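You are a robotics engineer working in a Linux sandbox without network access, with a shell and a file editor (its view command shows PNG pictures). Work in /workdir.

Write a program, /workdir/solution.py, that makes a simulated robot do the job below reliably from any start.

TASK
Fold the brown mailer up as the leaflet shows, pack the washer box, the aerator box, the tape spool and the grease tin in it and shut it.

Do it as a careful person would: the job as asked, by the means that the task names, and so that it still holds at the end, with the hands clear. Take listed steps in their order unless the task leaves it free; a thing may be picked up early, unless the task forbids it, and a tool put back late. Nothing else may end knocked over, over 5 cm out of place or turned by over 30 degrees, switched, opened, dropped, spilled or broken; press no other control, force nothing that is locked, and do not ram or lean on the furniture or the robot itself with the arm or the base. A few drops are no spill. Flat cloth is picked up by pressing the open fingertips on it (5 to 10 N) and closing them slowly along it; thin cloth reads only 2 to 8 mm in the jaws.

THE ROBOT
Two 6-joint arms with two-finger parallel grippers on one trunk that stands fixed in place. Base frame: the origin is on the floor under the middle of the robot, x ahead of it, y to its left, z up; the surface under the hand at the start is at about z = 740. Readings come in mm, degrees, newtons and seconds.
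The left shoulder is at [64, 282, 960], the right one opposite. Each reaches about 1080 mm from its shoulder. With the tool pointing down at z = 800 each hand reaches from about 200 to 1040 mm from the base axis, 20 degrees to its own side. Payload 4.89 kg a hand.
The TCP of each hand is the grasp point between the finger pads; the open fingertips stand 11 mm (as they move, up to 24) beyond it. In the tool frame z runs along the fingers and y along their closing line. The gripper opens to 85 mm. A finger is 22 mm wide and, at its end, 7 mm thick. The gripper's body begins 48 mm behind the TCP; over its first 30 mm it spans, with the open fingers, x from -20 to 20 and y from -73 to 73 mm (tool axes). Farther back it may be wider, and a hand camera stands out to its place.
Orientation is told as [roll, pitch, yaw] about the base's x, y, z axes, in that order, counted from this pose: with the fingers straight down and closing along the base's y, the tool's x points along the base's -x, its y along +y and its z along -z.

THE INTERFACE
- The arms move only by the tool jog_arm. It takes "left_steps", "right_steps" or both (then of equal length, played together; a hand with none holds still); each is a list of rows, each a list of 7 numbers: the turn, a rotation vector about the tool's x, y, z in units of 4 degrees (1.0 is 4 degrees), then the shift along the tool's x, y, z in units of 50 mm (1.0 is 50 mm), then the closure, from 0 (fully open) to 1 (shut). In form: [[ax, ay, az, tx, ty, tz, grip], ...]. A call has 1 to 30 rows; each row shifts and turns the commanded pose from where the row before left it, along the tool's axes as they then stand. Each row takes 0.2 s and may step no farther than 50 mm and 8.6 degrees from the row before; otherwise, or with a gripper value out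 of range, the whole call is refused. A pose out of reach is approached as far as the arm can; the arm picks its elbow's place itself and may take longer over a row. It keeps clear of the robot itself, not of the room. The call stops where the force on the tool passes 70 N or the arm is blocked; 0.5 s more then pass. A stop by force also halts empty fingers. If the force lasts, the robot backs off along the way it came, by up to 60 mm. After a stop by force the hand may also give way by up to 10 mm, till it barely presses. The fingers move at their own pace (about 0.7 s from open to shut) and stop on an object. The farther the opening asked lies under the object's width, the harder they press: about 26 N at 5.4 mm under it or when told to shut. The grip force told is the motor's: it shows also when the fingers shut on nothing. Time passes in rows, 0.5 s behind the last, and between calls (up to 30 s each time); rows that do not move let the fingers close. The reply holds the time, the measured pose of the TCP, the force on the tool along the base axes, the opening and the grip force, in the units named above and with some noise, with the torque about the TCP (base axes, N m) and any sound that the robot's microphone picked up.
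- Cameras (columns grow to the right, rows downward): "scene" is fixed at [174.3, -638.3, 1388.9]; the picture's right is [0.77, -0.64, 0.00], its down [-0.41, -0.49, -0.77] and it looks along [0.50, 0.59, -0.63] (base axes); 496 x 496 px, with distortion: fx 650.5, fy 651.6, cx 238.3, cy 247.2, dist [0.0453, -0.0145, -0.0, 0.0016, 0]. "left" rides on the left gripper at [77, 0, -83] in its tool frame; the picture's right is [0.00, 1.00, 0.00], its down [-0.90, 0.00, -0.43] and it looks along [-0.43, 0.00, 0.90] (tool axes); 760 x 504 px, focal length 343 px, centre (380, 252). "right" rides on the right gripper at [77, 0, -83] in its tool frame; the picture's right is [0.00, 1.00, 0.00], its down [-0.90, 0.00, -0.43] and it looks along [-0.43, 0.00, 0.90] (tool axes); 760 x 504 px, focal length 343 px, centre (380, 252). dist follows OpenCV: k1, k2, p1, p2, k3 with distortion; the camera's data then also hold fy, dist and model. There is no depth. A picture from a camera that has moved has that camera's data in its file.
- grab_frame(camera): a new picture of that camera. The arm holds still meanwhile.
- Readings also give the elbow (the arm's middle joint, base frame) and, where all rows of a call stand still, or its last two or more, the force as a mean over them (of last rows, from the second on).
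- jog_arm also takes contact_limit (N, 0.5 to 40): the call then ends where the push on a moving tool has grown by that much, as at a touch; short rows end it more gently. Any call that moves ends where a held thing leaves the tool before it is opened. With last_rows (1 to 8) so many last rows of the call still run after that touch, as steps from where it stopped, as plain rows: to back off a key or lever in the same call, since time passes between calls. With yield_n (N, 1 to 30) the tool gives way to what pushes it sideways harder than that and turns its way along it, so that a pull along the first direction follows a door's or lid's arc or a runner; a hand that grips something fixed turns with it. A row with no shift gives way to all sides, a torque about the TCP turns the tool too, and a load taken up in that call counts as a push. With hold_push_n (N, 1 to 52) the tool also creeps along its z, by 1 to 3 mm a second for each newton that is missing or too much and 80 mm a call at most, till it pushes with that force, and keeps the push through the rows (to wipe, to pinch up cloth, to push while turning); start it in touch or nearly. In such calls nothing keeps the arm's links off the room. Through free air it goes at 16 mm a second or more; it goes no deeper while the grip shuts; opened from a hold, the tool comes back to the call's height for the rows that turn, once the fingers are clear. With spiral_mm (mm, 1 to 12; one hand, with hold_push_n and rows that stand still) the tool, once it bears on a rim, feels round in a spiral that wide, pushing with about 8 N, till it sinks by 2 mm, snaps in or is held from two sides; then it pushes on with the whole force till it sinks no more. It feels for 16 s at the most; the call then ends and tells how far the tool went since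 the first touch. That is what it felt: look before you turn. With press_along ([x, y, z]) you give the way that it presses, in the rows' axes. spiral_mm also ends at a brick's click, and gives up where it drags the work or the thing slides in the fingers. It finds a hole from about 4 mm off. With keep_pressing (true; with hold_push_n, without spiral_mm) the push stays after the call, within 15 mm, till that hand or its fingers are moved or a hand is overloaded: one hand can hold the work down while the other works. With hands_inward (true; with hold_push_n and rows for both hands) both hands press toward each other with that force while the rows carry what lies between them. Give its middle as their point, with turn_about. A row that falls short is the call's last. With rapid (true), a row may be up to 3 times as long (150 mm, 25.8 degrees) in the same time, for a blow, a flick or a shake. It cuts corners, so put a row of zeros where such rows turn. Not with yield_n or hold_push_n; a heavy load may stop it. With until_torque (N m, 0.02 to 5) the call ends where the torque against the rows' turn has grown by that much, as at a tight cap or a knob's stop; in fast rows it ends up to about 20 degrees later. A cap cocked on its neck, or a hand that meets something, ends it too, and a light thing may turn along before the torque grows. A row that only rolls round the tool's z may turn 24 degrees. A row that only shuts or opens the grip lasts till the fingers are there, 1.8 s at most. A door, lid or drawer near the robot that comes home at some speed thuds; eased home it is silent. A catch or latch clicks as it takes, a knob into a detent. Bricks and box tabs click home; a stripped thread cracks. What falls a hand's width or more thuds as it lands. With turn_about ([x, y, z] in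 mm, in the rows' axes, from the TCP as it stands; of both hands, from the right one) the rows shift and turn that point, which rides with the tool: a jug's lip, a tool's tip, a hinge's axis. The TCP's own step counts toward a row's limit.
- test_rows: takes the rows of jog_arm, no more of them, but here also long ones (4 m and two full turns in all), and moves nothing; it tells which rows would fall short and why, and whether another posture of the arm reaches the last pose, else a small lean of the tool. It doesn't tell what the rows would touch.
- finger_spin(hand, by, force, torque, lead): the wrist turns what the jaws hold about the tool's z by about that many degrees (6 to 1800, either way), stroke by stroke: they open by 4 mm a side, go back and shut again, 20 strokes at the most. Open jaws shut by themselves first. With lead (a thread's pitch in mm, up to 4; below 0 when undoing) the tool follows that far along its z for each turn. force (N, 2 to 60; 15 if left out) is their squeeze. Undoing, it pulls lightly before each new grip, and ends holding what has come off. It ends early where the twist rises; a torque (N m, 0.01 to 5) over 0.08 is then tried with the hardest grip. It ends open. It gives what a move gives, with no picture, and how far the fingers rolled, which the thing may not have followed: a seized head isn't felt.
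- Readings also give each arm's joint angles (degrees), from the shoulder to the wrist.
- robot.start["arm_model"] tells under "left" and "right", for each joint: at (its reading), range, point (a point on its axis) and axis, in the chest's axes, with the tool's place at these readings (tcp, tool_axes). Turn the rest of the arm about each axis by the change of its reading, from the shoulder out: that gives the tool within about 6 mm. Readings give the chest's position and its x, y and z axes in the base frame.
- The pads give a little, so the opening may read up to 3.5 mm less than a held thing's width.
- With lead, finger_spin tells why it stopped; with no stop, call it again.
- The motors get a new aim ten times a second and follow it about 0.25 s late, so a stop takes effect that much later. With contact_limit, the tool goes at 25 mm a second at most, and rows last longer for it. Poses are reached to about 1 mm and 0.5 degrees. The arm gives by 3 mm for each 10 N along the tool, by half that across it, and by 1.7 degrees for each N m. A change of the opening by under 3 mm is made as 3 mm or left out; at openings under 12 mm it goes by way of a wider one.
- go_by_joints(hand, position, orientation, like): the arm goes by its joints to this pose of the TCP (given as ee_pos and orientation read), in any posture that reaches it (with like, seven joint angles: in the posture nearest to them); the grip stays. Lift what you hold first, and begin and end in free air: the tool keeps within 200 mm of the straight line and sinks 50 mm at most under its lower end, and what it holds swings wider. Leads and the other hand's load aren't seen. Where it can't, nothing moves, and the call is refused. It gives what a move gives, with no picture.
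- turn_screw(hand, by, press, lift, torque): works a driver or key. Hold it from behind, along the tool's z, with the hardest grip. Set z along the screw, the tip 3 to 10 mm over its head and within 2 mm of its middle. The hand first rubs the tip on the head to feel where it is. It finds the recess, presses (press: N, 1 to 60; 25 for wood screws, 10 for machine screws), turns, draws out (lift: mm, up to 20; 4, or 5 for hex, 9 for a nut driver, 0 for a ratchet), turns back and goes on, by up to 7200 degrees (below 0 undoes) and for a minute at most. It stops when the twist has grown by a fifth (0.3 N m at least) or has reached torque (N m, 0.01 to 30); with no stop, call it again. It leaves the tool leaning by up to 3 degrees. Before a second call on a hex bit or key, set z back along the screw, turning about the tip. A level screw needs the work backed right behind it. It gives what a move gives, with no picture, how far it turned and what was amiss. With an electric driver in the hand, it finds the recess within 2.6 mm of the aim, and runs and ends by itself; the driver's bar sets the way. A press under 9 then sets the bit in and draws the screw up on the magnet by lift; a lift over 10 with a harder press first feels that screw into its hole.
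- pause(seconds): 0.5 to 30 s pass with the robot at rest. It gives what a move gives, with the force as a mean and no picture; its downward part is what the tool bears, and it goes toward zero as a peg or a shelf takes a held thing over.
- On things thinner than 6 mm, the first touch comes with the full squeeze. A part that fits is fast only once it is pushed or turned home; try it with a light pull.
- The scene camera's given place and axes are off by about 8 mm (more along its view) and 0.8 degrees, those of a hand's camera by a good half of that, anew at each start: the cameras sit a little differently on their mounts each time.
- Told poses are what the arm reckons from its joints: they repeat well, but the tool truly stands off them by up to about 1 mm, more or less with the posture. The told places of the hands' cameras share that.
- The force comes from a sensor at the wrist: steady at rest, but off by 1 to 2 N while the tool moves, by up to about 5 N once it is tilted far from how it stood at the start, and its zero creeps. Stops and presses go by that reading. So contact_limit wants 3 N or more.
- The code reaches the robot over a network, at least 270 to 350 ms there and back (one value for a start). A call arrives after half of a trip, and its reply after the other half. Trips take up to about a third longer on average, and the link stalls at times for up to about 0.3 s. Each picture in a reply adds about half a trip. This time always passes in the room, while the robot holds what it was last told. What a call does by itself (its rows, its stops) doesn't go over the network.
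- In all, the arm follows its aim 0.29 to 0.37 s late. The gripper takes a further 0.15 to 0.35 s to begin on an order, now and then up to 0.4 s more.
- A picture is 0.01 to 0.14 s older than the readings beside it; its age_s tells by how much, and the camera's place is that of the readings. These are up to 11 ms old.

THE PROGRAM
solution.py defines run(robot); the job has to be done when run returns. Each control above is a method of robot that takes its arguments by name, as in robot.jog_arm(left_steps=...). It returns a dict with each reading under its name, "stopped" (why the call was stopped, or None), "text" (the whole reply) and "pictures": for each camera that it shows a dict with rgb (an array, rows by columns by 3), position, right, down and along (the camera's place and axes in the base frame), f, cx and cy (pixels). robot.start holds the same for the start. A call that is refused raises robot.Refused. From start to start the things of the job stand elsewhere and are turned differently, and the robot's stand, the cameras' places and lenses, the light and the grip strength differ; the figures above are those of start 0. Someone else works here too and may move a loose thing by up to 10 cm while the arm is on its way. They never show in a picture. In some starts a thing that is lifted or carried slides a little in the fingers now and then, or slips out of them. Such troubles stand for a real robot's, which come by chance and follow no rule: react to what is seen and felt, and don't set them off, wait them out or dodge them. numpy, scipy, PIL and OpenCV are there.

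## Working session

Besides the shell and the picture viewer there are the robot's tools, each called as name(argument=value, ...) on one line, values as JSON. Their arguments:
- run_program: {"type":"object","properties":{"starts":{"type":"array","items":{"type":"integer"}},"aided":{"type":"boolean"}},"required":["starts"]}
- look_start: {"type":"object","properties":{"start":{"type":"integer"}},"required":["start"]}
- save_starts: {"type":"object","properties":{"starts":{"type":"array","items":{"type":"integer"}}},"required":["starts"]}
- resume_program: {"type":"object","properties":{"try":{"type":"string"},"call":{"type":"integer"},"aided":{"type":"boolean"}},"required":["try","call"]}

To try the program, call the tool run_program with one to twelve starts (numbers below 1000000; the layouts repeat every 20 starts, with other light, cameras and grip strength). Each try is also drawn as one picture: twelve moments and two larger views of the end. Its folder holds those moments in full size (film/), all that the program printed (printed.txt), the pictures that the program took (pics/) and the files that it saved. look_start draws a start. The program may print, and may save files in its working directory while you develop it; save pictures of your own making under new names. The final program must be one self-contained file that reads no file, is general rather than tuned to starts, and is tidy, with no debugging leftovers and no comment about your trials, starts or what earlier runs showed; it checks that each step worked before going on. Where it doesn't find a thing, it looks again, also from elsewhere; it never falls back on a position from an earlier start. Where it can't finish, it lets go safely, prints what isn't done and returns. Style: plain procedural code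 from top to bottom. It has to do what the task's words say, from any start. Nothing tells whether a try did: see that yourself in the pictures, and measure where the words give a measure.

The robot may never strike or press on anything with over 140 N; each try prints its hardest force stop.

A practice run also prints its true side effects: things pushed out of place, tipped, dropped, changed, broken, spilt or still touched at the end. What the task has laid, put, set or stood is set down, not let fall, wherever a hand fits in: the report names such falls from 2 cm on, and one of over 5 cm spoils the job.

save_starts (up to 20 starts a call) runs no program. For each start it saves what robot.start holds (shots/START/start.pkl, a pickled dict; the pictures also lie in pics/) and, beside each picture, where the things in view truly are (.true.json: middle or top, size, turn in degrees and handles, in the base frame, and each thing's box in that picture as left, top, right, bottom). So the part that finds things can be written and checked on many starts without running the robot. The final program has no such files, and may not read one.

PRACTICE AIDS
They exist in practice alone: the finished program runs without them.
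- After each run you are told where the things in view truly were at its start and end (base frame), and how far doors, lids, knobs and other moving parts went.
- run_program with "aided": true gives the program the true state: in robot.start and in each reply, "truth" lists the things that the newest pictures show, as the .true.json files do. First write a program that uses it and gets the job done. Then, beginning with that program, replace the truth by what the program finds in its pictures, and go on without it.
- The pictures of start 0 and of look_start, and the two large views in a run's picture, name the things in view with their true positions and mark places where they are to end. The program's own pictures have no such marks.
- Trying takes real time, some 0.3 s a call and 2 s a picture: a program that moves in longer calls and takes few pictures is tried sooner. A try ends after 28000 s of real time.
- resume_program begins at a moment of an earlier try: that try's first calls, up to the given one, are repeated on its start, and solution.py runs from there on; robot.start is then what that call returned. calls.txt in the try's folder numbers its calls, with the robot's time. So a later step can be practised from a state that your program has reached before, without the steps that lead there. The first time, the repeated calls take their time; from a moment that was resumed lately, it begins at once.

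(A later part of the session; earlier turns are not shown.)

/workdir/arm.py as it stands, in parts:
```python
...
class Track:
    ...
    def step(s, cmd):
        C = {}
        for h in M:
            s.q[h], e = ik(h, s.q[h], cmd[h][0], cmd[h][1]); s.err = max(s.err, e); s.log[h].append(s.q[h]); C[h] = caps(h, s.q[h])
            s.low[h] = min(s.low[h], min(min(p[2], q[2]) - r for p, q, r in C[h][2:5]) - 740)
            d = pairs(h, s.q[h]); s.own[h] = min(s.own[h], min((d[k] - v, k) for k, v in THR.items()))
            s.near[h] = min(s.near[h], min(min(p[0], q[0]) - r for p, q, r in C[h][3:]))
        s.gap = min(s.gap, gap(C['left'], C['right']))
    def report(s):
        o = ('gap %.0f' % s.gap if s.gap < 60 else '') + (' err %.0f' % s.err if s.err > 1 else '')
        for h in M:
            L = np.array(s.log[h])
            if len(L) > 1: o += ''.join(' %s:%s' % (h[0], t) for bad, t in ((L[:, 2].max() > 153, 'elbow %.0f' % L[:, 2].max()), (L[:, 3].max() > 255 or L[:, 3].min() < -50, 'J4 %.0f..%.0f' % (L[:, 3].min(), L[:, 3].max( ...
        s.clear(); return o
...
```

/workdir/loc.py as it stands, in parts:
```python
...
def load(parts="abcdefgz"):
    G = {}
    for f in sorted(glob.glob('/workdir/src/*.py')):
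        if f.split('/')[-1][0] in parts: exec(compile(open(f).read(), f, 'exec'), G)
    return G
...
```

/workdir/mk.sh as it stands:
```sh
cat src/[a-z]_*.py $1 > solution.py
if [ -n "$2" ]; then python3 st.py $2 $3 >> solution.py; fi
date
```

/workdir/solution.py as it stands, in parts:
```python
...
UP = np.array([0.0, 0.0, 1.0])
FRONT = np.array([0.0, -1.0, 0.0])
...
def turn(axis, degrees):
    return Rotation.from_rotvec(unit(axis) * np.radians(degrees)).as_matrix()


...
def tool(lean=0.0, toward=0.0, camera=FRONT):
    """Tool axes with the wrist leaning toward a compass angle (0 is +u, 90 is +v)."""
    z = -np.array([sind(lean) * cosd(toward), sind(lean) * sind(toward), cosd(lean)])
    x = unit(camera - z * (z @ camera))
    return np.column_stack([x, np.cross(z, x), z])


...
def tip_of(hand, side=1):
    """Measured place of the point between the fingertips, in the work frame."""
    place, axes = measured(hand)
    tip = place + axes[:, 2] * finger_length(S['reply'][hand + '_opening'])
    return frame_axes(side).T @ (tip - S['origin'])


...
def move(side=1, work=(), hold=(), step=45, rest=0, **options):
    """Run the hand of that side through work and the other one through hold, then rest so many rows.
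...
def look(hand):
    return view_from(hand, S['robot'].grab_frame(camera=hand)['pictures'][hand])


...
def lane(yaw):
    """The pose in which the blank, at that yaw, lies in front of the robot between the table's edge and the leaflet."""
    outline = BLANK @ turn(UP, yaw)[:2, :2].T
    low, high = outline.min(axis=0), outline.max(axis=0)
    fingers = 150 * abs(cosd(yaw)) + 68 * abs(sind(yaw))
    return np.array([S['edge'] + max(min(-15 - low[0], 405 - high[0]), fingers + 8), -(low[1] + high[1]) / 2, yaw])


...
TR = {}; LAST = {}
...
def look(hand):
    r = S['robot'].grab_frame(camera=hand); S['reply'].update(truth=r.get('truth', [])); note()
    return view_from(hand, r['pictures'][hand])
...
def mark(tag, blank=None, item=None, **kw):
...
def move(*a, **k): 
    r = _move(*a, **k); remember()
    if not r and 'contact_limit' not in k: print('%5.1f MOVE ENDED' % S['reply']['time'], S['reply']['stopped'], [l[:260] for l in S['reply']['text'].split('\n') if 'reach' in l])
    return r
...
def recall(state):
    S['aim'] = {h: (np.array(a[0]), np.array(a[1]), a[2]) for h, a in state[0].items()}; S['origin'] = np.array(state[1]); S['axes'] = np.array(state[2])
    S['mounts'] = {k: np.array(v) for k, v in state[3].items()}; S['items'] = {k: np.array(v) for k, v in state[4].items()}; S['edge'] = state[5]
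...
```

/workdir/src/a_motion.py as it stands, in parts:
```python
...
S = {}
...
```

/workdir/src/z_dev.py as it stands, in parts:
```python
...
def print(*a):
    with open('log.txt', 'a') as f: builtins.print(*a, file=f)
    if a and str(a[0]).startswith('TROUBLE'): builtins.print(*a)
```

View /workdir/v/a.png

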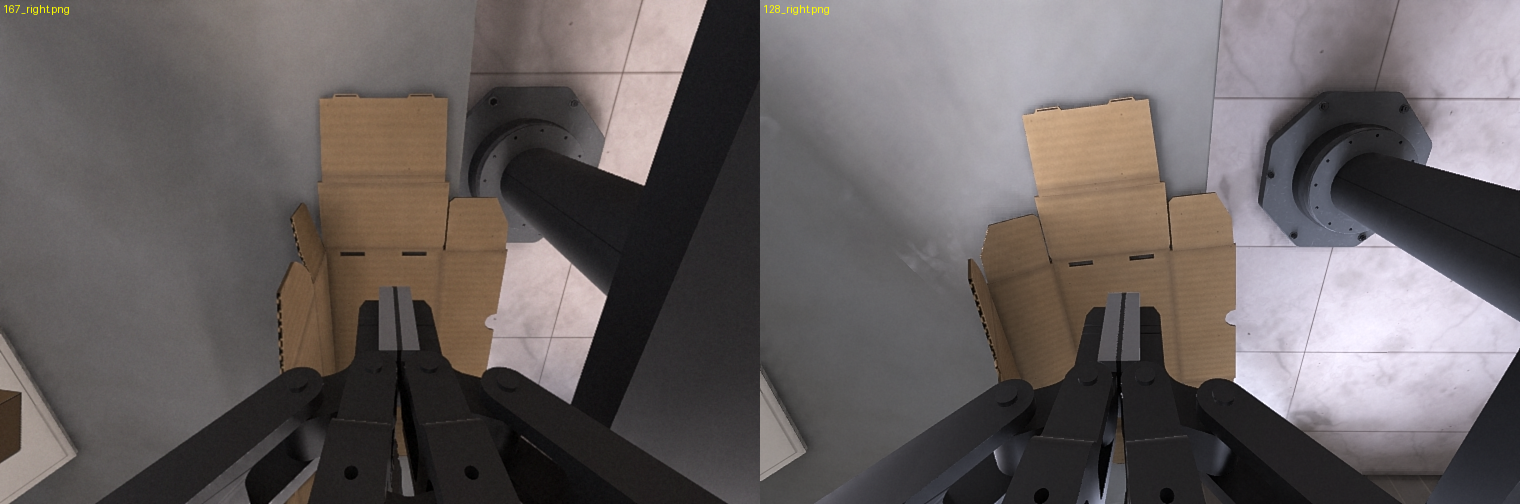

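```bash
cd /workdir && awk '$2>160 && $2<178' runs/029_start46/calls.txt; python3 - <<'E'
import numpy as np, loc, arm
G=loc.load('abc'); S=G['S']; S['edge']=330.5
for y in range(-178,-85,8):
    p=G['lane'](y); print(y,p.round(),G['placed'](np.array([149.5,-66,0]),p).round(),G['placed'](np.array([-149.5,66,0]),p).round())
G['set_frame'](0,0,-90); T=arm.Track()
def pose(w):
    R=S['axes']@w[1]; return (S['origin']+S['axes']@np.array(w[0],float)-R[:,2]*G['finger_length'](w[2]),R)
for x in (800,880,900,910,920,925,929):
    for _ in range(5): T.step({'left':pose(((-355,x,80),G['tool'](),85)),'right':pose(((330,500,200),G['tool'](),0))})
    print(x,T.q['left'].round(),T.report())
E
```

```text
80 161.0 s jog_arm
81 161.4 s grab_frame
82 162.0 s grab_frame
83 166.8 s jog_arm
84 167.2 s grab_frame
85 167.8 s grab_frame
86 170.5 s jog_arm
87 176.0 s jog_arm
88 177.4 s jog_arm
-178 [ 512.   83. -178.] [360. 144. 740.] [663.  22. 740.]
-170 [ 509.   79. -170.] [351. 118. 740.] [668.  40. 740.]
-162 [ 511.   72. -162.] [348.  89. 740.] [673.  56. 740.]
-154 [ 516.   64. -154.] [352.  58. 740.] [679.  70. 740.]
-146 [ 512.   52. -146.] [351.  23. 740.] [673.  81. 740.]
-138 [ 498.   34. -138.] [343. -17. 740.] [654.  85. 740.]
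-130 [ 487.   16. -130.] [340. -56. 740.] [634.  88. 740.]
-122 [ 476.    3. -122.] [340. -88. 740.] [611.  95. 740.]
-114 [ 462.   -0. -114.] [ 341. -110.  740.] [583. 110. 740.]
-106 [ 445.   -0. -106.] [ 341. -126.  740.] [550. 126. 740.]
-98 [444.  -0. -98.] [ 358. -139.  740.] [530. 139. 740.]
-90 [435.  -0. -90.] [ 369. -150.  740.] [501. 150. 740.]
800 [ -5.  43.  77. 120.  90.  -5.] 
880 [ -5.  54.  56. 110.  90.  -5.] 
900 [ -5.  57.  50. 107.  90.  -5.] 
910 [ -5.  59.  47. 106.  90.  -5.] 
920 [ -5.  61.  43. 104.  90.  -5.] 
925 [ -5.  62.  41. 103.  90.  -5.] 
929 [ -5.  63.  39. 102.  90.  -5.] 
```

View /workdir/runs/029_start46/film.png

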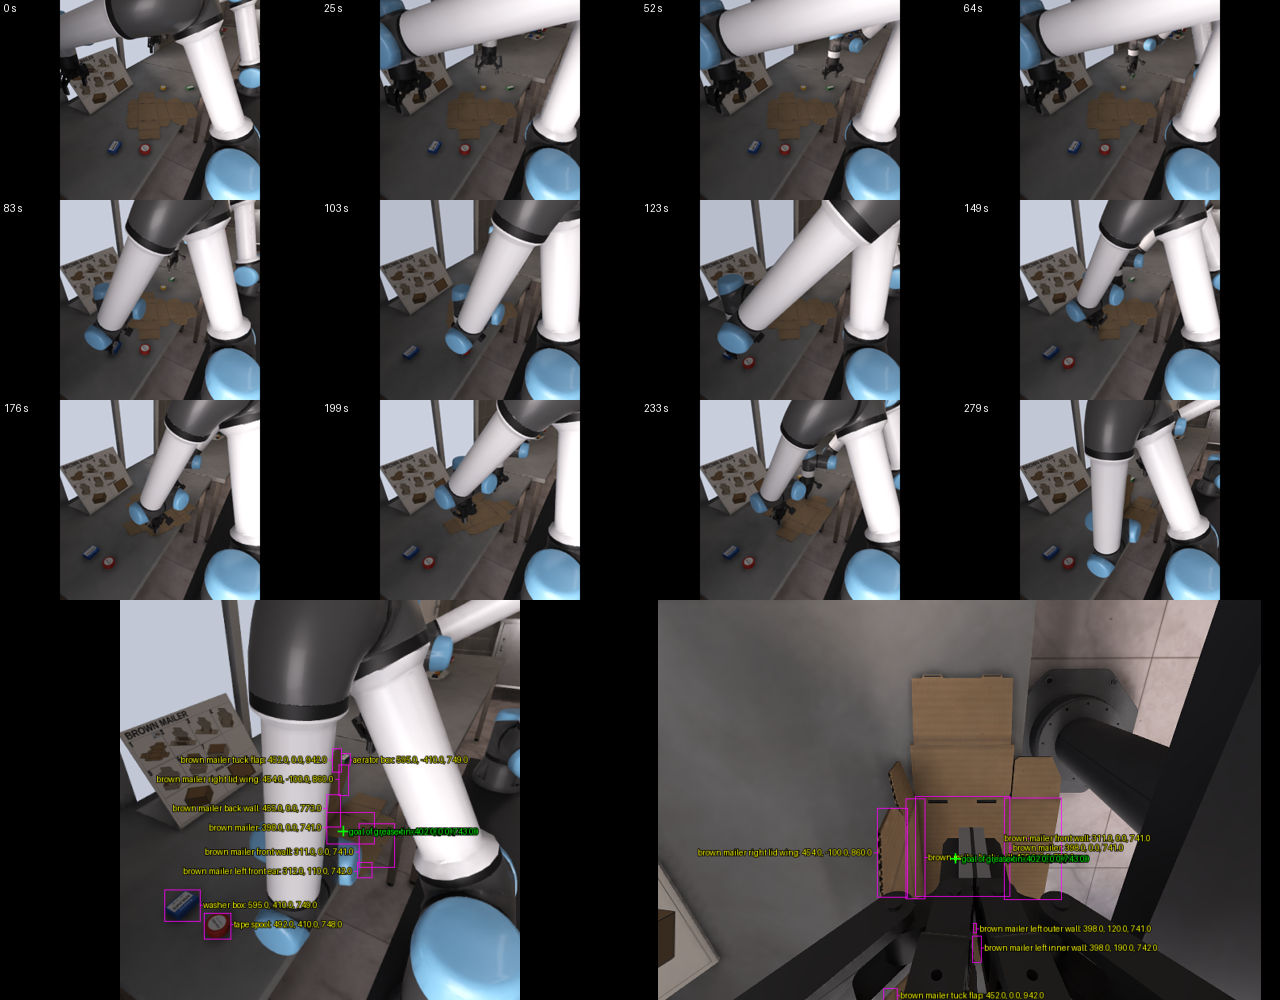

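```bash
cd /workdir && cat > r8.py <<'E'
def main():
    recall(STATE)
    def at(corner, pose):
        axes = turn(UP, pose[2])
        return ([pose[0], pose[1], -1] + axes @ ((np.array([145.5, 70, 0]) + .3) * corner), axes @ tool(camera=FRONT), 0)
    c = [np.array([1, -1, 0]), np.array([-1, 1, 0])]
    def go(yaws, **k):
        ok = move(work=[at(c[0], lane(y)) for y in yaws], hold=[at(c[1], lane(y)) for y in yaws], **k)
        look('right'); t = TR['brown mailer']
        mark('%d %s lane %s blank %s %s tip %s' % (yaws[-1], ok, lane(yaws[-1]).round(), t['centre'], t['yaw'], tip_of('right').round(1))); return ok
    go(np.arange(-176, -137, 2))
    for y in range(-136, -104, 2):
        if not go([y], contact_limit=25): break
E
sh mk.sh r8.py 29 86 2>&1; python3 - <<'E'
import pickle
ST=pickle.load(open('/workdir/runs/029_start46/states.pkl','rb')); k=max(k for k in ST if k<=170.6)
s=open('/workdir/solution.py').read(); s=s[:s.index('STATE = (')]+'STATE = '+repr(ST[k])+'\n'; open('/workdir/solution.py','w').write(s); print(k)
E
cat > st.py <<'E'
import sys, pickle, glob
d = glob.glob('/workdir/runs/%s*' % sys.argv[1])[0]; call = int(sys.argv[2])
t = [float(l.split()[1]) for l in open(d + '/calls.txt') if int(l.split()[0]) == call][0]
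ST = pickle.load(open(d + '/states.pkl', 'rb')); k = max(k for k in ST if k <= t + .11)
print('STATE = ' + repr(ST[k])); print(d, t, k, file=sys.stderr)
E
sh mk.sh r8.py 029_start46 86
```

```text
/workdir/runs/029_start42 165.9 165.1
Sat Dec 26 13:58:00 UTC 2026
170.5
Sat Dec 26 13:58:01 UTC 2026/workdir/runs/029_start46 170.5 170.5
```

resume_program(try="029_start46", call=86, aided=true)

```text
start 46: the program ran to its end; ended at 210 s after 34 calls; force stops 0; side effects: parcel left side is still touched; parcel left roll is still touched; picture: runs/030_start46/film.png
truly, at the start (base frame, mm): brown mailer middle [542.0, 30.0, 741.0], turned 125.0 degrees; washer box middle [525.0, 336.0, 749.0], turned 104.0 degrees; brown mailer inside top [539.0, 27.0, 743.0], turned 125.0 degrees; aerator box middle [424.0, -351.0, 749.0], turned -123.0 degrees; tape spool middle [399.0, 278.0, 748.0], turned -19.0 degrees; grease tin middle [591.0, -258.0, 748.0], turned -134.0 degrees; brown mailer left inner wall middle [650.0, -126.0, 741.0], turned to 0.0 degrees (shut 90.0, open 0.0); brown mailer right front ear middle [550.0, 170.0, 741.0], turned to -0.0 degrees (shut 90.0, open 0.0); brown mailer left wall top middle [630.0, -97.0, 741.0], turned to 0.0 degrees (shut 90.0, open 0.0); brown mailer front wall middle [614.0, 80.0, 741.0], turned to 0.0 degrees (shut 90.0, open 0.0); brown mailer left outer wall middle [610.0, -69.0, 741.0], turned to -0.0 degrees (shut 90.0, open 0.0); brown mailer left back ear middle [534.0, -110.0, 741.0], turned to 0.0 degrees (shut 90.0, open 0.0); mailer leaflet middle [910.0, 10.0, 873.0], turned -89.0 degrees; brown mailer left lid wing middle [456.0, -152.0, 741.0], turned to 0.0 degrees (shut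 90.0, open 0.0); brown mailer right outer wall middle [473.0, 128.0, 741.0], turned to -0.0 degrees (shut 90.0, open 0.0); brown mailer right wall top middle [454.0, 157.0, 741.0], turned to 0.0 degrees (shut 90.0, open 0.0)
truly, at the end (base frame, mm): brown mailer middle [420.0, 56.0, 742.0], turned -150.0 degrees; washer box middle [595.0, 410.0, 749.0], turned 90.0 degrees; brown mailer inside top [422.0, 53.0, 743.0], turned -150.0 degrees; aerator box middle [595.0, -410.0, 749.0], turned -90.0 degrees; tape spool middle [492.0, 410.0, 748.0], turned -19.0 degrees; grease tin middle [700.0, -411.0, 748.0], turned -133.0 degrees; brown mailer left wall top middle [554.0, 134.0, 741.0], turned to 0.2 degrees (shut 90.0, open 0.0); brown mailer left outer wall middle [524.0, 117.0, 741.0], turned to -0.0 degrees (shut 90.0, open 0.0); brown mailer left inner wall middle [584.0, 152.0, 742.0], turned to 0.1 degrees (shut 90.0, open 0.0); brown mailer right back ear middle [369.0, -74.0, 742.0], turned to 0.0 degrees (shut 90.0, open 0.0); brown mailer left back ear middle [559.0, 37.0, 742.0], turned to 0.2 degrees (shut 90.0, open 0.0); brown mailer right lid wing middle [422.0, -145.0, 742.0], turned to 0.2 degrees (shut 90.0, open 0.0); brown mailer left front ear middle [472.0, 186.0, 742.0], turned to 0.5 degrees (shut 90.0, open 0.0); brown mailer right wall top middle [287.0, -22.0, 741.0], turned to -0.1 degrees (shut 90.0, open 0.0); brown mailer right inner wall middle [257.0, -39.0, 741.0], turned to 0.0 degrees (shut 90.0, open 0.0); brown mailer right outer wall middle [317.0, -5.0, 742.0], turned to -0.0 degrees (shut 90.0, open 0.0)
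truly, parts that move: brown mailer left inner wall turns from 90 (shut) to 0 (open) degrees: 0 at the start, 0 to 0.1 on the way, 0.1 at the end; brown mailer right front ear turns from 90 (shut) to 0 (open) degrees: -0 at the start, -0 to -0 on the way, 0 at the end; brown mailer left wall top turns from 90 (shut) to 0 (open) degrees: 0 at the start, 0 to 0.3 on the way, 0.2 at the end; brown mailer front wall turns from 90 (shut) to 0 (open) degrees: 0 at the start, 0 to 0 on the way, 0 at the end; brown mailer left outer wall turns from 90 (shut) to 0 (open) degrees: -0 at the start, -0 to -0 on the way, -0 at the end; brown mailer left back ear turns from 90 (shut) to 0 (open) degrees: 0 at the start, 0 to 0.3 on the way, 0.2 at the end; brown mailer left lid wing turns from 90 (shut) to 0 (open) degrees: 0 at the start, 0 to 0 on the way, 0 at the end; brown mailer right outer wall turns from 90 (shut) to 0 (open) degrees: -0 at the start, -0 to -0 on the way, -0 at the end
```

```bash
cd /workdir && ls && wc -l src/*.py && cat src/a_motion.py
```

```text
arm.py
e1.py
e2.py
e3.py
e4.py
e5.py
e6.py
e7.py
e8.py
ed.py
f1.py
f2.py
g1.py
g2.py
g3.py
g4.py
g5.py
g6.py
kin.py
kin2.py
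lib0.py
lib1.py
loc.py
mk.sh
mont.py
pics
r1.py
r2.py
r3.py
r4.py
r5.py
r6.py
r7.py
r8.py
runs
shots
sim.py
solution.py
src
src_v1
st.py
start0
t1.py
t2.py
t3.py
t4.py
t5.py
t6.py
tools.py
v
vis0.py
vis1.py
vis2.py
vis3.py
vis4.py
vis5.py
vis6.py
  188 src/a_motion.py
  224 src/b_vision.py
  307 src/c_place.py
  254 src/d_fold.py
   62 src/e_pack.py
  122 src/f_shut.py
   59 src/z_dev.py
 1216 total
import re

import cv2
import numpy as np
from scipy.optimize import least_squares
from scipy.spatial.transform import Rotation

TABLE = 740.0
HAND = {1: 'right', -1: 'left'}
UP = np.array([0.0, 0.0, 1.0])
FRONT = np.array([0.0, -1.0, 0.0])
OUT = np.array([1.0, 0.0, 0.0])

# The robot, its latest reply, the commanded poses and the work frame.
S = {}


class Trouble(Exception):
    """A step that could not be done."""


# ---------------------------------------------------------------- geometry

def sind(a):
    return np.sin(np.radians(a))


def cosd(a):
    return np.cos(np.radians(a))


def unit(v):
    return np.asarray(v, float) / np.linalg.norm(v)


def turn(axis, degrees):
    return Rotation.from_rotvec(unit(axis) * np.radians(degrees)).as_matrix()


def wrap(angle, period=360.0):
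    return (angle + period / 2) % period - period / 2


def tool(lean=0.0, toward=0.0, camera=FRONT):
    """Tool axes with the wrist leaning toward a compass angle (0 is +u, 90 is +v)."""
    z = -np.array([sind(lean) * cosd(toward), sind(lean) * sind(toward), cosd(lean)])
    x = unit(camera - z * (z @ camera))
    return np.column_stack([x, np.cross(z, x), z])


def finger_length(width):
    """How far the fingertips stand beyond the TCP."""
    return float(np.interp(width, [0, 21, 43, 64, 75, 85], [23.7, 23.9, 21.9, 17.9, 14.6, 10.7]))


def set_frame(x, y, yaw):
    """Lay the work frame (u to the right, v toward the lid, z up) on the table."""
    S['origin'] = np.array([x, y, TABLE])
    S['axes'] = turn(UP, yaw)


def frame_pose():
    return np.array([*S['origin'][:2], np.degrees(np.arctan2(S['axes'][1, 0], S['axes'][0, 0]))])


def in_frame(x, y, height=0.0, side=1):
    """A point over the table in the work frame."""
    return frame_axes(side).T @ ([x, y, TABLE + height] - S['origin'])


def frame_axes(side):
    """Work frame axes; for side -1 they are mirrored, so one path serves both sides."""
    return S['axes'] * [side, 1, 1]


# ------------------------------------------------------------------ motion

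def measured(hand):
    reply = S['reply']
    axes = Rotation.from_euler('xyz', reply[hand + '_orientation'], degrees=True).as_matrix() * [-1, 1, -1]
    return np.array(reply[hand + '_ee_pos'], float), axes


def tip_of(hand, side=1):
    """Measured place of the point between the fingertips, in the work frame."""
    place, axes = measured(hand)
    tip = place + axes[:, 2] * finger_length(S['reply'][hand + '_opening'])
    return frame_axes(side).T @ (tip - S['origin'])


def aimed(hand, side=1):
    """The commanded pose as a waypoint: (tip, tool axes, opening) in the work frame."""
    place, axes, width = S['aim'][hand]
    frame = frame_axes(side)
    return frame.T @ (place + axes[:, 2] * finger_length(width) - S['origin']), frame.T @ axes * [1, side, 1], width


def shifted(way, by):
    return (np.asarray(way[0], float) + by, way[1], way[2])


def poses_along(hand, side, ways, step):
    """One TCP pose a row through the waypoints; a fourth item sets a waypoint's own step."""
    frame = frame_axes(side)
    tip, axes, width = aimed(hand, side)
    poses = []
    for way in ways:
        to_tip, to_axes, to_width = np.asarray(way[0], float), way[1], way[2]
        swing = Rotation.from_matrix(axes.T @ to_axes).as_rotvec()
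        angle = np.degrees(np.linalg.norm(swing))
        length = np.linalg.norm(to_tip - tip)
        reach = length + 0.45 * angle + abs(finger_length(to_width) - finger_length(width))
        count = int(np.ceil(max(1, length / (way[3] if len(way) > 3 else step), reach / 49, angle / 8.4) - 1e-6))
        for part in np.arange(1, count + 1) / count:
            now = frame @ axes @ Rotation.from_rotvec(swing * part).as_matrix() * [1, side, 1]
            opening = width + (to_width - width) * part
            point = S['origin'] + frame @ (tip + (to_tip - tip) * part)
            poses.append((point - now[:, 2] * finger_length(opening), now, opening))
        tip, axes, width = to_tip, to_axes, to_width
    return poses


def move(side=1, work=(), hold=(), step=45, rest=0, **options):
    """Run the hand of that side through work and the other one through hold, then rest so many rows.

    Gives False if a touch, a force or the reach ended the move early.
    """
    paths = {HAND[side * sign]: poses_along(HAND[side * sign], side, ways, step)
             for sign, ways in ((1, work), (-1, hold)) if len(ways)}
    first, count = 0, max(map(len, paths.values())) + rest
    while first < count:
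        steps = {}
        for hand, path in paths.items():
            rows = []
            for index in range(first, min(first + 30, count)):
                place, axes, _ = S['aim'][hand]
                to_place, to_axes, width = S['aim'][hand] = path[min(index, len(path) - 1)]
                swing = Rotation.from_matrix(axes.T @ to_axes).as_rotvec(degrees=True) / 4
                rows.append([*map(float, swing), *map(float, axes.T @ (to_place - place) / 50), float(np.clip(1 - width / 85, 0, 1))])
            steps[hand + '_steps'] = rows
        reply = S['reply'] = S['robot'].jog_arm(**steps, **options)
        stop = reply['stopped'] or ''
        S['clicks'] += reply['text'].count('click')
        if not stop and 'out of reach' not in reply['text']:
            first += 30
            continue
        wanted = dict(S['aim'])
        for hand in HAND.values() if stop else paths:
            S['aim'][hand] = (*measured(hand), S['aim'][hand][2])
        if 'left the tool' not in stop:
            return False
        first = min(count - 1, first + max(0, int(re.search(r'row (\d+)', stop).group(1)) - 2))
        for hand in wanted:
            paths.setdefault(hand, [wanted[hand]])
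    return True


def travel(side, way, height=0, rest=0):
    """Go to a waypoint: up, across at that height or more, and down."""
    here = aimed(HAND[side], side)
    top = max(here[0][2], way[0][2], height)
    return move(side, work=[shifted(here, (top - here[0][2]) * UP), shifted(way, (top - way[0][2]) * UP), way], rest=rest)


def grip(side, width):
    """Change the opening while the TCP stands still; gives the opening reached."""
    hand = HAND[side]
    S['aim'][hand] = (*S['aim'][hand][:2], width)
    S['reply'] = S['robot'].jog_arm(**{hand + '_steps': [[0.0] * 6 + [1 - width / 85]]})
    S['clicks'] += S['reply']['text'].count('click')
    return S['reply'][hand + '_opening']


def wait(seconds):
    S['reply'] = S['robot'].pause(seconds=seconds)


def attempt(step, complaint, *arguments, tries=3):
    """Run a step until it tells that it has worked."""
    if not any(step(*arguments) for _ in range(tries)):
        raise Trouble(complaint)


def begin(robot):
    S.update(robot=robot, reply=robot.start)
    S['aim'] = {hand: (*measured(hand), min(85.0, robot.start[hand + '_opening'])) for hand in HAND.values()}
    S.update(mounts=dict(left=np.zeros(6), right=np.zeros(6)), items={}, clicks=0)
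    set_frame(0, 0, -90)
```

```bash
cd /workdir && cat src/b_vision.py
```

```text
# ------------------------------------------------------------------ seeing

# Outline of the flat blank about the middle of its base, anticlockwise.
HALF_BLANK = np.array([(12, -119.5), (85, -119.5), (88, -117.7), (113.3, -116), (137.6, -102.2), (137.6, -58.8),
                       (150.5, -58.2), (155, -54), (219.6, -51), (219.6, -40), (222.5, -40), (222.5, -20), (219.6, -20),
                       (219.6, 20), (222.5, 20), (222.5, 40), (219.6, 40), (219.6, 51), (155, 54), (150.5, 58.2),
                       (137.6, 58.8), (137.6, 102.2), (113.3, 116), (85, 118.3), (85, 123.4), (100, 131), (114, 144.2),
                       (131.5, 168.7), (131.5, 204.7), (78, 223.2), (78, 228.7), (73.2, 231.7), (73.2, 264.7),
                       (68, 278.7), (58, 286), (47, 287.4)])
BLANK = np.vstack([HALF_BLANK, HALF_BLANK[::-1] * [-1, 1]])

# Colours are pairs of log(R/G) and log(G/B), counted from the grey of the table.
CARD = np.array([0.19, 0.27])

# For each item: its colour, its size and its place (u, v) on the floor of the box.
ITEMS = {'washer box': dict(colour=(-0.59, -0.66), size=(58, 40, 18), place=(-35, 28)),
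         'aerator box': dict(colour=(-0.65, 0.44), size=(50, 34, 18), place=(36, 31)),
         'tape spool': dict(colour=(1.12, 0.09), size=(50, 50, 17), place=(36, -17)),
         'grease tin': dict(colour=(0.2, 1.2), size=(42, 42, 17), place=(-37, -21))}


def view_from(hand, picture):
    light = np.log(cv2.GaussianBlur(picture['rgb'].astype(np.float32), (0, 0), 0.7) + 4)
    colour = light[..., :2] - light[..., 1:]
    rough = colour[::4, ::4].reshape(-1, 2)
    grey = np.median(rough[rough[:, 1] < np.percentile(rough[:, 1], 15) + 0.14], axis=0)
    return dict(hand=hand, light=light, colour=colour - grey, place=np.array(picture['position'], float),
                axes=np.column_stack([picture['right'], picture['down'], picture['along']]),
                f=picture['f'], centre=np.array([picture['cx'], picture['cy']]) - 0.5)


def look(hand):
    return view_from(hand, S['robot'].grab_frame(camera=hand)['pictures'][hand])


def camera_of(view):
    """Place and axes of the camera, corrected for how it sits on its mount."""
    mount = S['mounts'][view['hand']]
    return view['place'] + view['axes'] @ mount[:3], view['axes'] @ Rotation.from_rotvec(mount[3:], degrees=True).as_matrix()


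def project(view, points):
    place, axes = camera_of(view)
    rays = (points - place) @ axes
    return view['centre'] + view['f'] * rays[..., :2] / np.maximum(rays[..., 2:], 1)


def on_table(view, pixel, height):
    place, axes = camera_of(view)
    ray = axes @ [*(pixel - view['centre']), view['f']]
    return place + ray * (TABLE + height - place[2]) / ray[2]


def sample(image, pixels):
    """Values at a grid of pixels; NaN outside the picture."""
    pixels = pixels.astype(np.float32)
    return cv2.remap(image, pixels[..., 0], pixels[..., 1], cv2.INTER_LINEAR, borderValue=(np.nan,) * 3)


def placed(points, pose):
    """Points of a thing that lies on the table at pose (x, y, yaw), in the base frame."""
    return points @ turn(UP, pose[2]).T + [pose[0], pose[1], TABLE]


def top_view(view, image, xs, ys):
    return sample(image, project(view, np.stack(np.broadcast_arrays(xs[:, None], ys, TABLE), axis=-1)))


def brownness(view):
    return view['colour'] @ np.float32([0.9, 3.0])


def spot_blank(views):
    """Rough pose of the flat blank, or None."""
    cell, reach = 4.0, 80
    xs, ys = np.arange(0, 1300, cell), np.arange(-800, 900, cell)
    card = np.max([np.nan_to_num(top_view(view, brownness(view), xs, ys)).clip(0, 1) for view in views], axis=0)
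    found = []
    for yaw in range(0, 360, 3):
        shape = np.zeros((2 * reach + 1,) * 2, np.float32)
        cv2.fillPoly(shape, [np.int32(np.round(BLANK @ turn(UP, yaw)[:2, :2].T / cell)[:, ::-1] + reach)], 1)
        band = cv2.dilate(shape, np.ones((13, 13))) - shape
        _, score, _, (column, row) = cv2.minMaxLoc(cv2.matchTemplate(card, (shape - band) / shape.sum(), cv2.TM_CCORR))
        found.append((score, xs[row + reach], ys[column + reach], yaw))
    score, *pose = max(found)
    return np.array(pose) if score > 0.5 else None


def blank_edges(view, pose):
    """The blank's outline as the camera sees it: the lower edge of a side that faces it, else the upper."""
    eye = (camera_of(view)[0][:2] - pose[:2]) @ turn(UP, pose[2])[:2, :2]
    edges = []
    for a, b in zip(BLANK, np.roll(BLANK, -1, axis=0)):
        height = 0 if (eye - a) @ [b[1] - a[1], a[0] - b[0]] > 0 else 3
        edges.append(([*a, height], [*b, height]))
    return np.array(edges)


def side_edges(view, pose):
    """The outline of the side walls, while they still lie flat."""
    edges = blank_edges(view, pose)
    return edges[np.all((np.abs(edges[..., 0]) > 137) & (np.abs(edges[..., 1]) < 59), axis=1)]


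def box_edges(view, pose):
    """The outer edges of the rim at the front and the sides, seen from above the box."""
    rim = np.array([(-90, 25, 64), (-90, -58, 64), (90, -58, 64), (90, 25, 64)], float)
    return np.stack([rim[:-1], rim[1:]], axis=1)


def shows_card(view, side, us, vs, zs):
    """Whether the camera sees card at a grid of places in the work frame."""
    points = np.stack(np.meshgrid(us, vs, zs), axis=-1).reshape(1, -1, 3)
    return np.mean(sample(brownness(view), project(view, S['origin'] + points @ frame_axes(side).T)) > 0.55) > 0.5


def match_edges(view, edges, pose, reach):
    """Search across the edges, by reach mm, for the step from card on their left to anything else.

    Gives the points for which there is one, the pixels of the steps, the outward normals and how many were in view.
    """
    points, ahead = [], []
    for a, b in edges:
        count = int(np.linalg.norm(b - a) / 7)
        points += [a + (b - a) * (k + 1) / (count + 1) for k in range(count)]
        ahead += [unit(b - a)] * count
    points = np.array(points)
    pixels = project(view, placed(points, pose))
    along = project(view, placed(points + ahead, pose)) - pixels
    scale = np.linalg.norm(along, axis=1, keepdims=True) + 1e-6
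    normals = along[:, ::-1] * [-1, 1] / scale
    span = min(40, int(reach * np.median(scale)) + 2)
    offsets = np.arange(-span - 4, span + 4.1, 0.5)
    profile = sample(brownness(view), pixels[:, None] + offsets[:, None] * normals[:, None]).clip(-0.2, 1.2)
    seen = ~np.isnan(profile).any(axis=1)
    ramp = np.linspace(8, -8, 17) * np.exp(-np.linspace(8, -8, 17) ** 2 / 24)
    step = np.lib.stride_tricks.sliding_window_view(np.nan_to_num(profile), 17, axis=1) @ (ramp / ramp[:8].sum())
    peak = step >= step.max(axis=1, keepdims=True) - 0.1
    peak &= np.abs(np.arange(step.shape[1]) - step.argmax(axis=1)[:, None]) < 6
    offset = (peak @ offsets[8:-8]) / peak.sum(axis=1)
    good = seen & (step.max(axis=1) > 0.4)
    return points[good], (pixels + offset[:, None] * normals)[good], normals[good], seen.sum()


def fit_card(views, edges_of, pose, reaches=(12, 6, 3), calibrate=False):
    """Refine a pose (and, to calibrate, the camera mounts) so that the model's edges lie on the card's.

    Gives the pose and the share of the edges in view that agree with it.
    """
    def misfit(values, matches):
        if calibrate:
            S['mounts'] = dict(left=values[3:9], right=values[9:])
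        gaps = np.concatenate([((project(view, placed(points, values)) - pixels) * normals).sum(axis=1)
                               for view, (points, pixels, normals, _) in zip(views, matches)])
        return gaps

    values = np.r_[pose, S['mounts']['left'], S['mounts']['right']] if calibrate else np.array(pose, float)
    spread = np.r_[200, 200, 100, [4, 4, 6, 0.4, 0.4, 0.4] * 2][:len(values)]
    usual = np.r_[pose, np.zeros(12)][:len(values)]
    for reach in reaches:
        matches = [match_edges(view, edges_of(view, values[:3]), values[:3], reach) for view in views]
        if sum(len(match[0]) for match in matches) < 12:
            return values[:3], 0.0
        for _ in range(3):
            weight = 1 / np.hypot(1, misfit(values, matches) / (reach / 3))
            values = least_squares(lambda v: np.r_[weight * misfit(v, matches), (v - usual) / spread], values, x_scale=spread, method='lm').x
    return values[:3], np.sum(np.abs(misfit(values, matches)) < 2) / sum(match[3] for match in matches)


def table_edge(views, pose):
    """The x of the table's near edge: the straight line that all views show at one place on the table's plane."""
    xs, ys = np.arange(max(220, pose[0] - 380), pose[0] - 40), pose[1] + np.arange(-450, 450, 4.0)
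    lines = []
    for view in views:
        plan = top_view(view, view['light'], xs, ys)
        change = (np.linalg.norm(plan[6:] - plan[:-6], axis=2) / 0.12).clip(0, 1)
        count = np.sum(~np.isnan(change), axis=1)
        line = np.nansum(change, axis=1) / np.maximum(count, 1)
        lines.append(np.where((count[:-9] > 50) & (count[9:] > 50), line[:-9] - line[9:], np.nan))
    count = np.sum(~np.isnan(lines), axis=0)
    score = np.where(count >= 3, np.nansum(lines, axis=0) / (count + 1), 0)
    best = np.flatnonzero((score > 0.7 * score.max()) & (score > 0.12))
    return float(xs[best[best > best[-1] - 8] + 3].mean()) if len(best) else None


def item_corners(name):
    length, width, height = ITEMS[name]['size']
    if length == width:
        ring = [(length / 2 * cosd(a), length / 2 * sind(a)) for a in range(0, 360, 12)]
    else:
        ring = [(a * length / 2, b * width / 2) for a in (-1, 1) for b in (-1, 1)]
    return np.array([(*point, z) for point in ring for z in (0, height)])


def tint_of(view, name):
    """How much each pixel has of the item's colour, about 1 on the item."""
    colour = np.float32(ITEMS[name]['colour'])
    colour = colour / (colour @ colour)
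    return view['colour'] @ colour - 2 * np.abs(view['colour'] @ (colour[::-1] * [-1, 1]))


def spot_item(view, name):
    """The patch of the item's colour that best fits its shape, as (misfit in mm, pose), or None."""
    tint = tint_of(view, name)
    mask = np.uint8(tint > 0.12) & cv2.dilate(np.uint8(tint > 0.4), np.ones((61, 61)))
    mask = cv2.morphologyEx(mask, cv2.MORPH_CLOSE, np.ones((5, 5)))
    ways = np.array([(cosd(a), sind(a)) for a in range(0, 360, 10)]).T
    corners = item_corners(name)
    found = []
    for contour in cv2.findContours(mask, cv2.RETR_EXTERNAL, cv2.CHAIN_APPROX_SIMPLE)[0]:
        extent = (contour[:, 0] @ ways).max(axis=0)
        middle = on_table(view, ways @ extent / 18, 9)
        scale = view['f'] / ((middle - view['place']) @ view['axes'][:, 2])
        if not 12 * scale < extent.mean() < 50 * scale:
            continue
        for yaw in (0, 45, 90, 135)[:1 if len(corners) > 8 else 4]:
            def misfit(pose):
                gaps = ((project(view, placed(corners, pose)) @ ways).max(axis=0) - extent) / scale
                return gaps - np.clip(gaps.mean(), -2, 1)

            fit = least_squares(misfit, [*middle[:2], yaw], loss='soft_l1', ftol=1e-3)
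            found.append((float(np.sqrt(np.mean(fit.fun ** 2))), tuple(fit.x)))
    return min(found, default=None)
```

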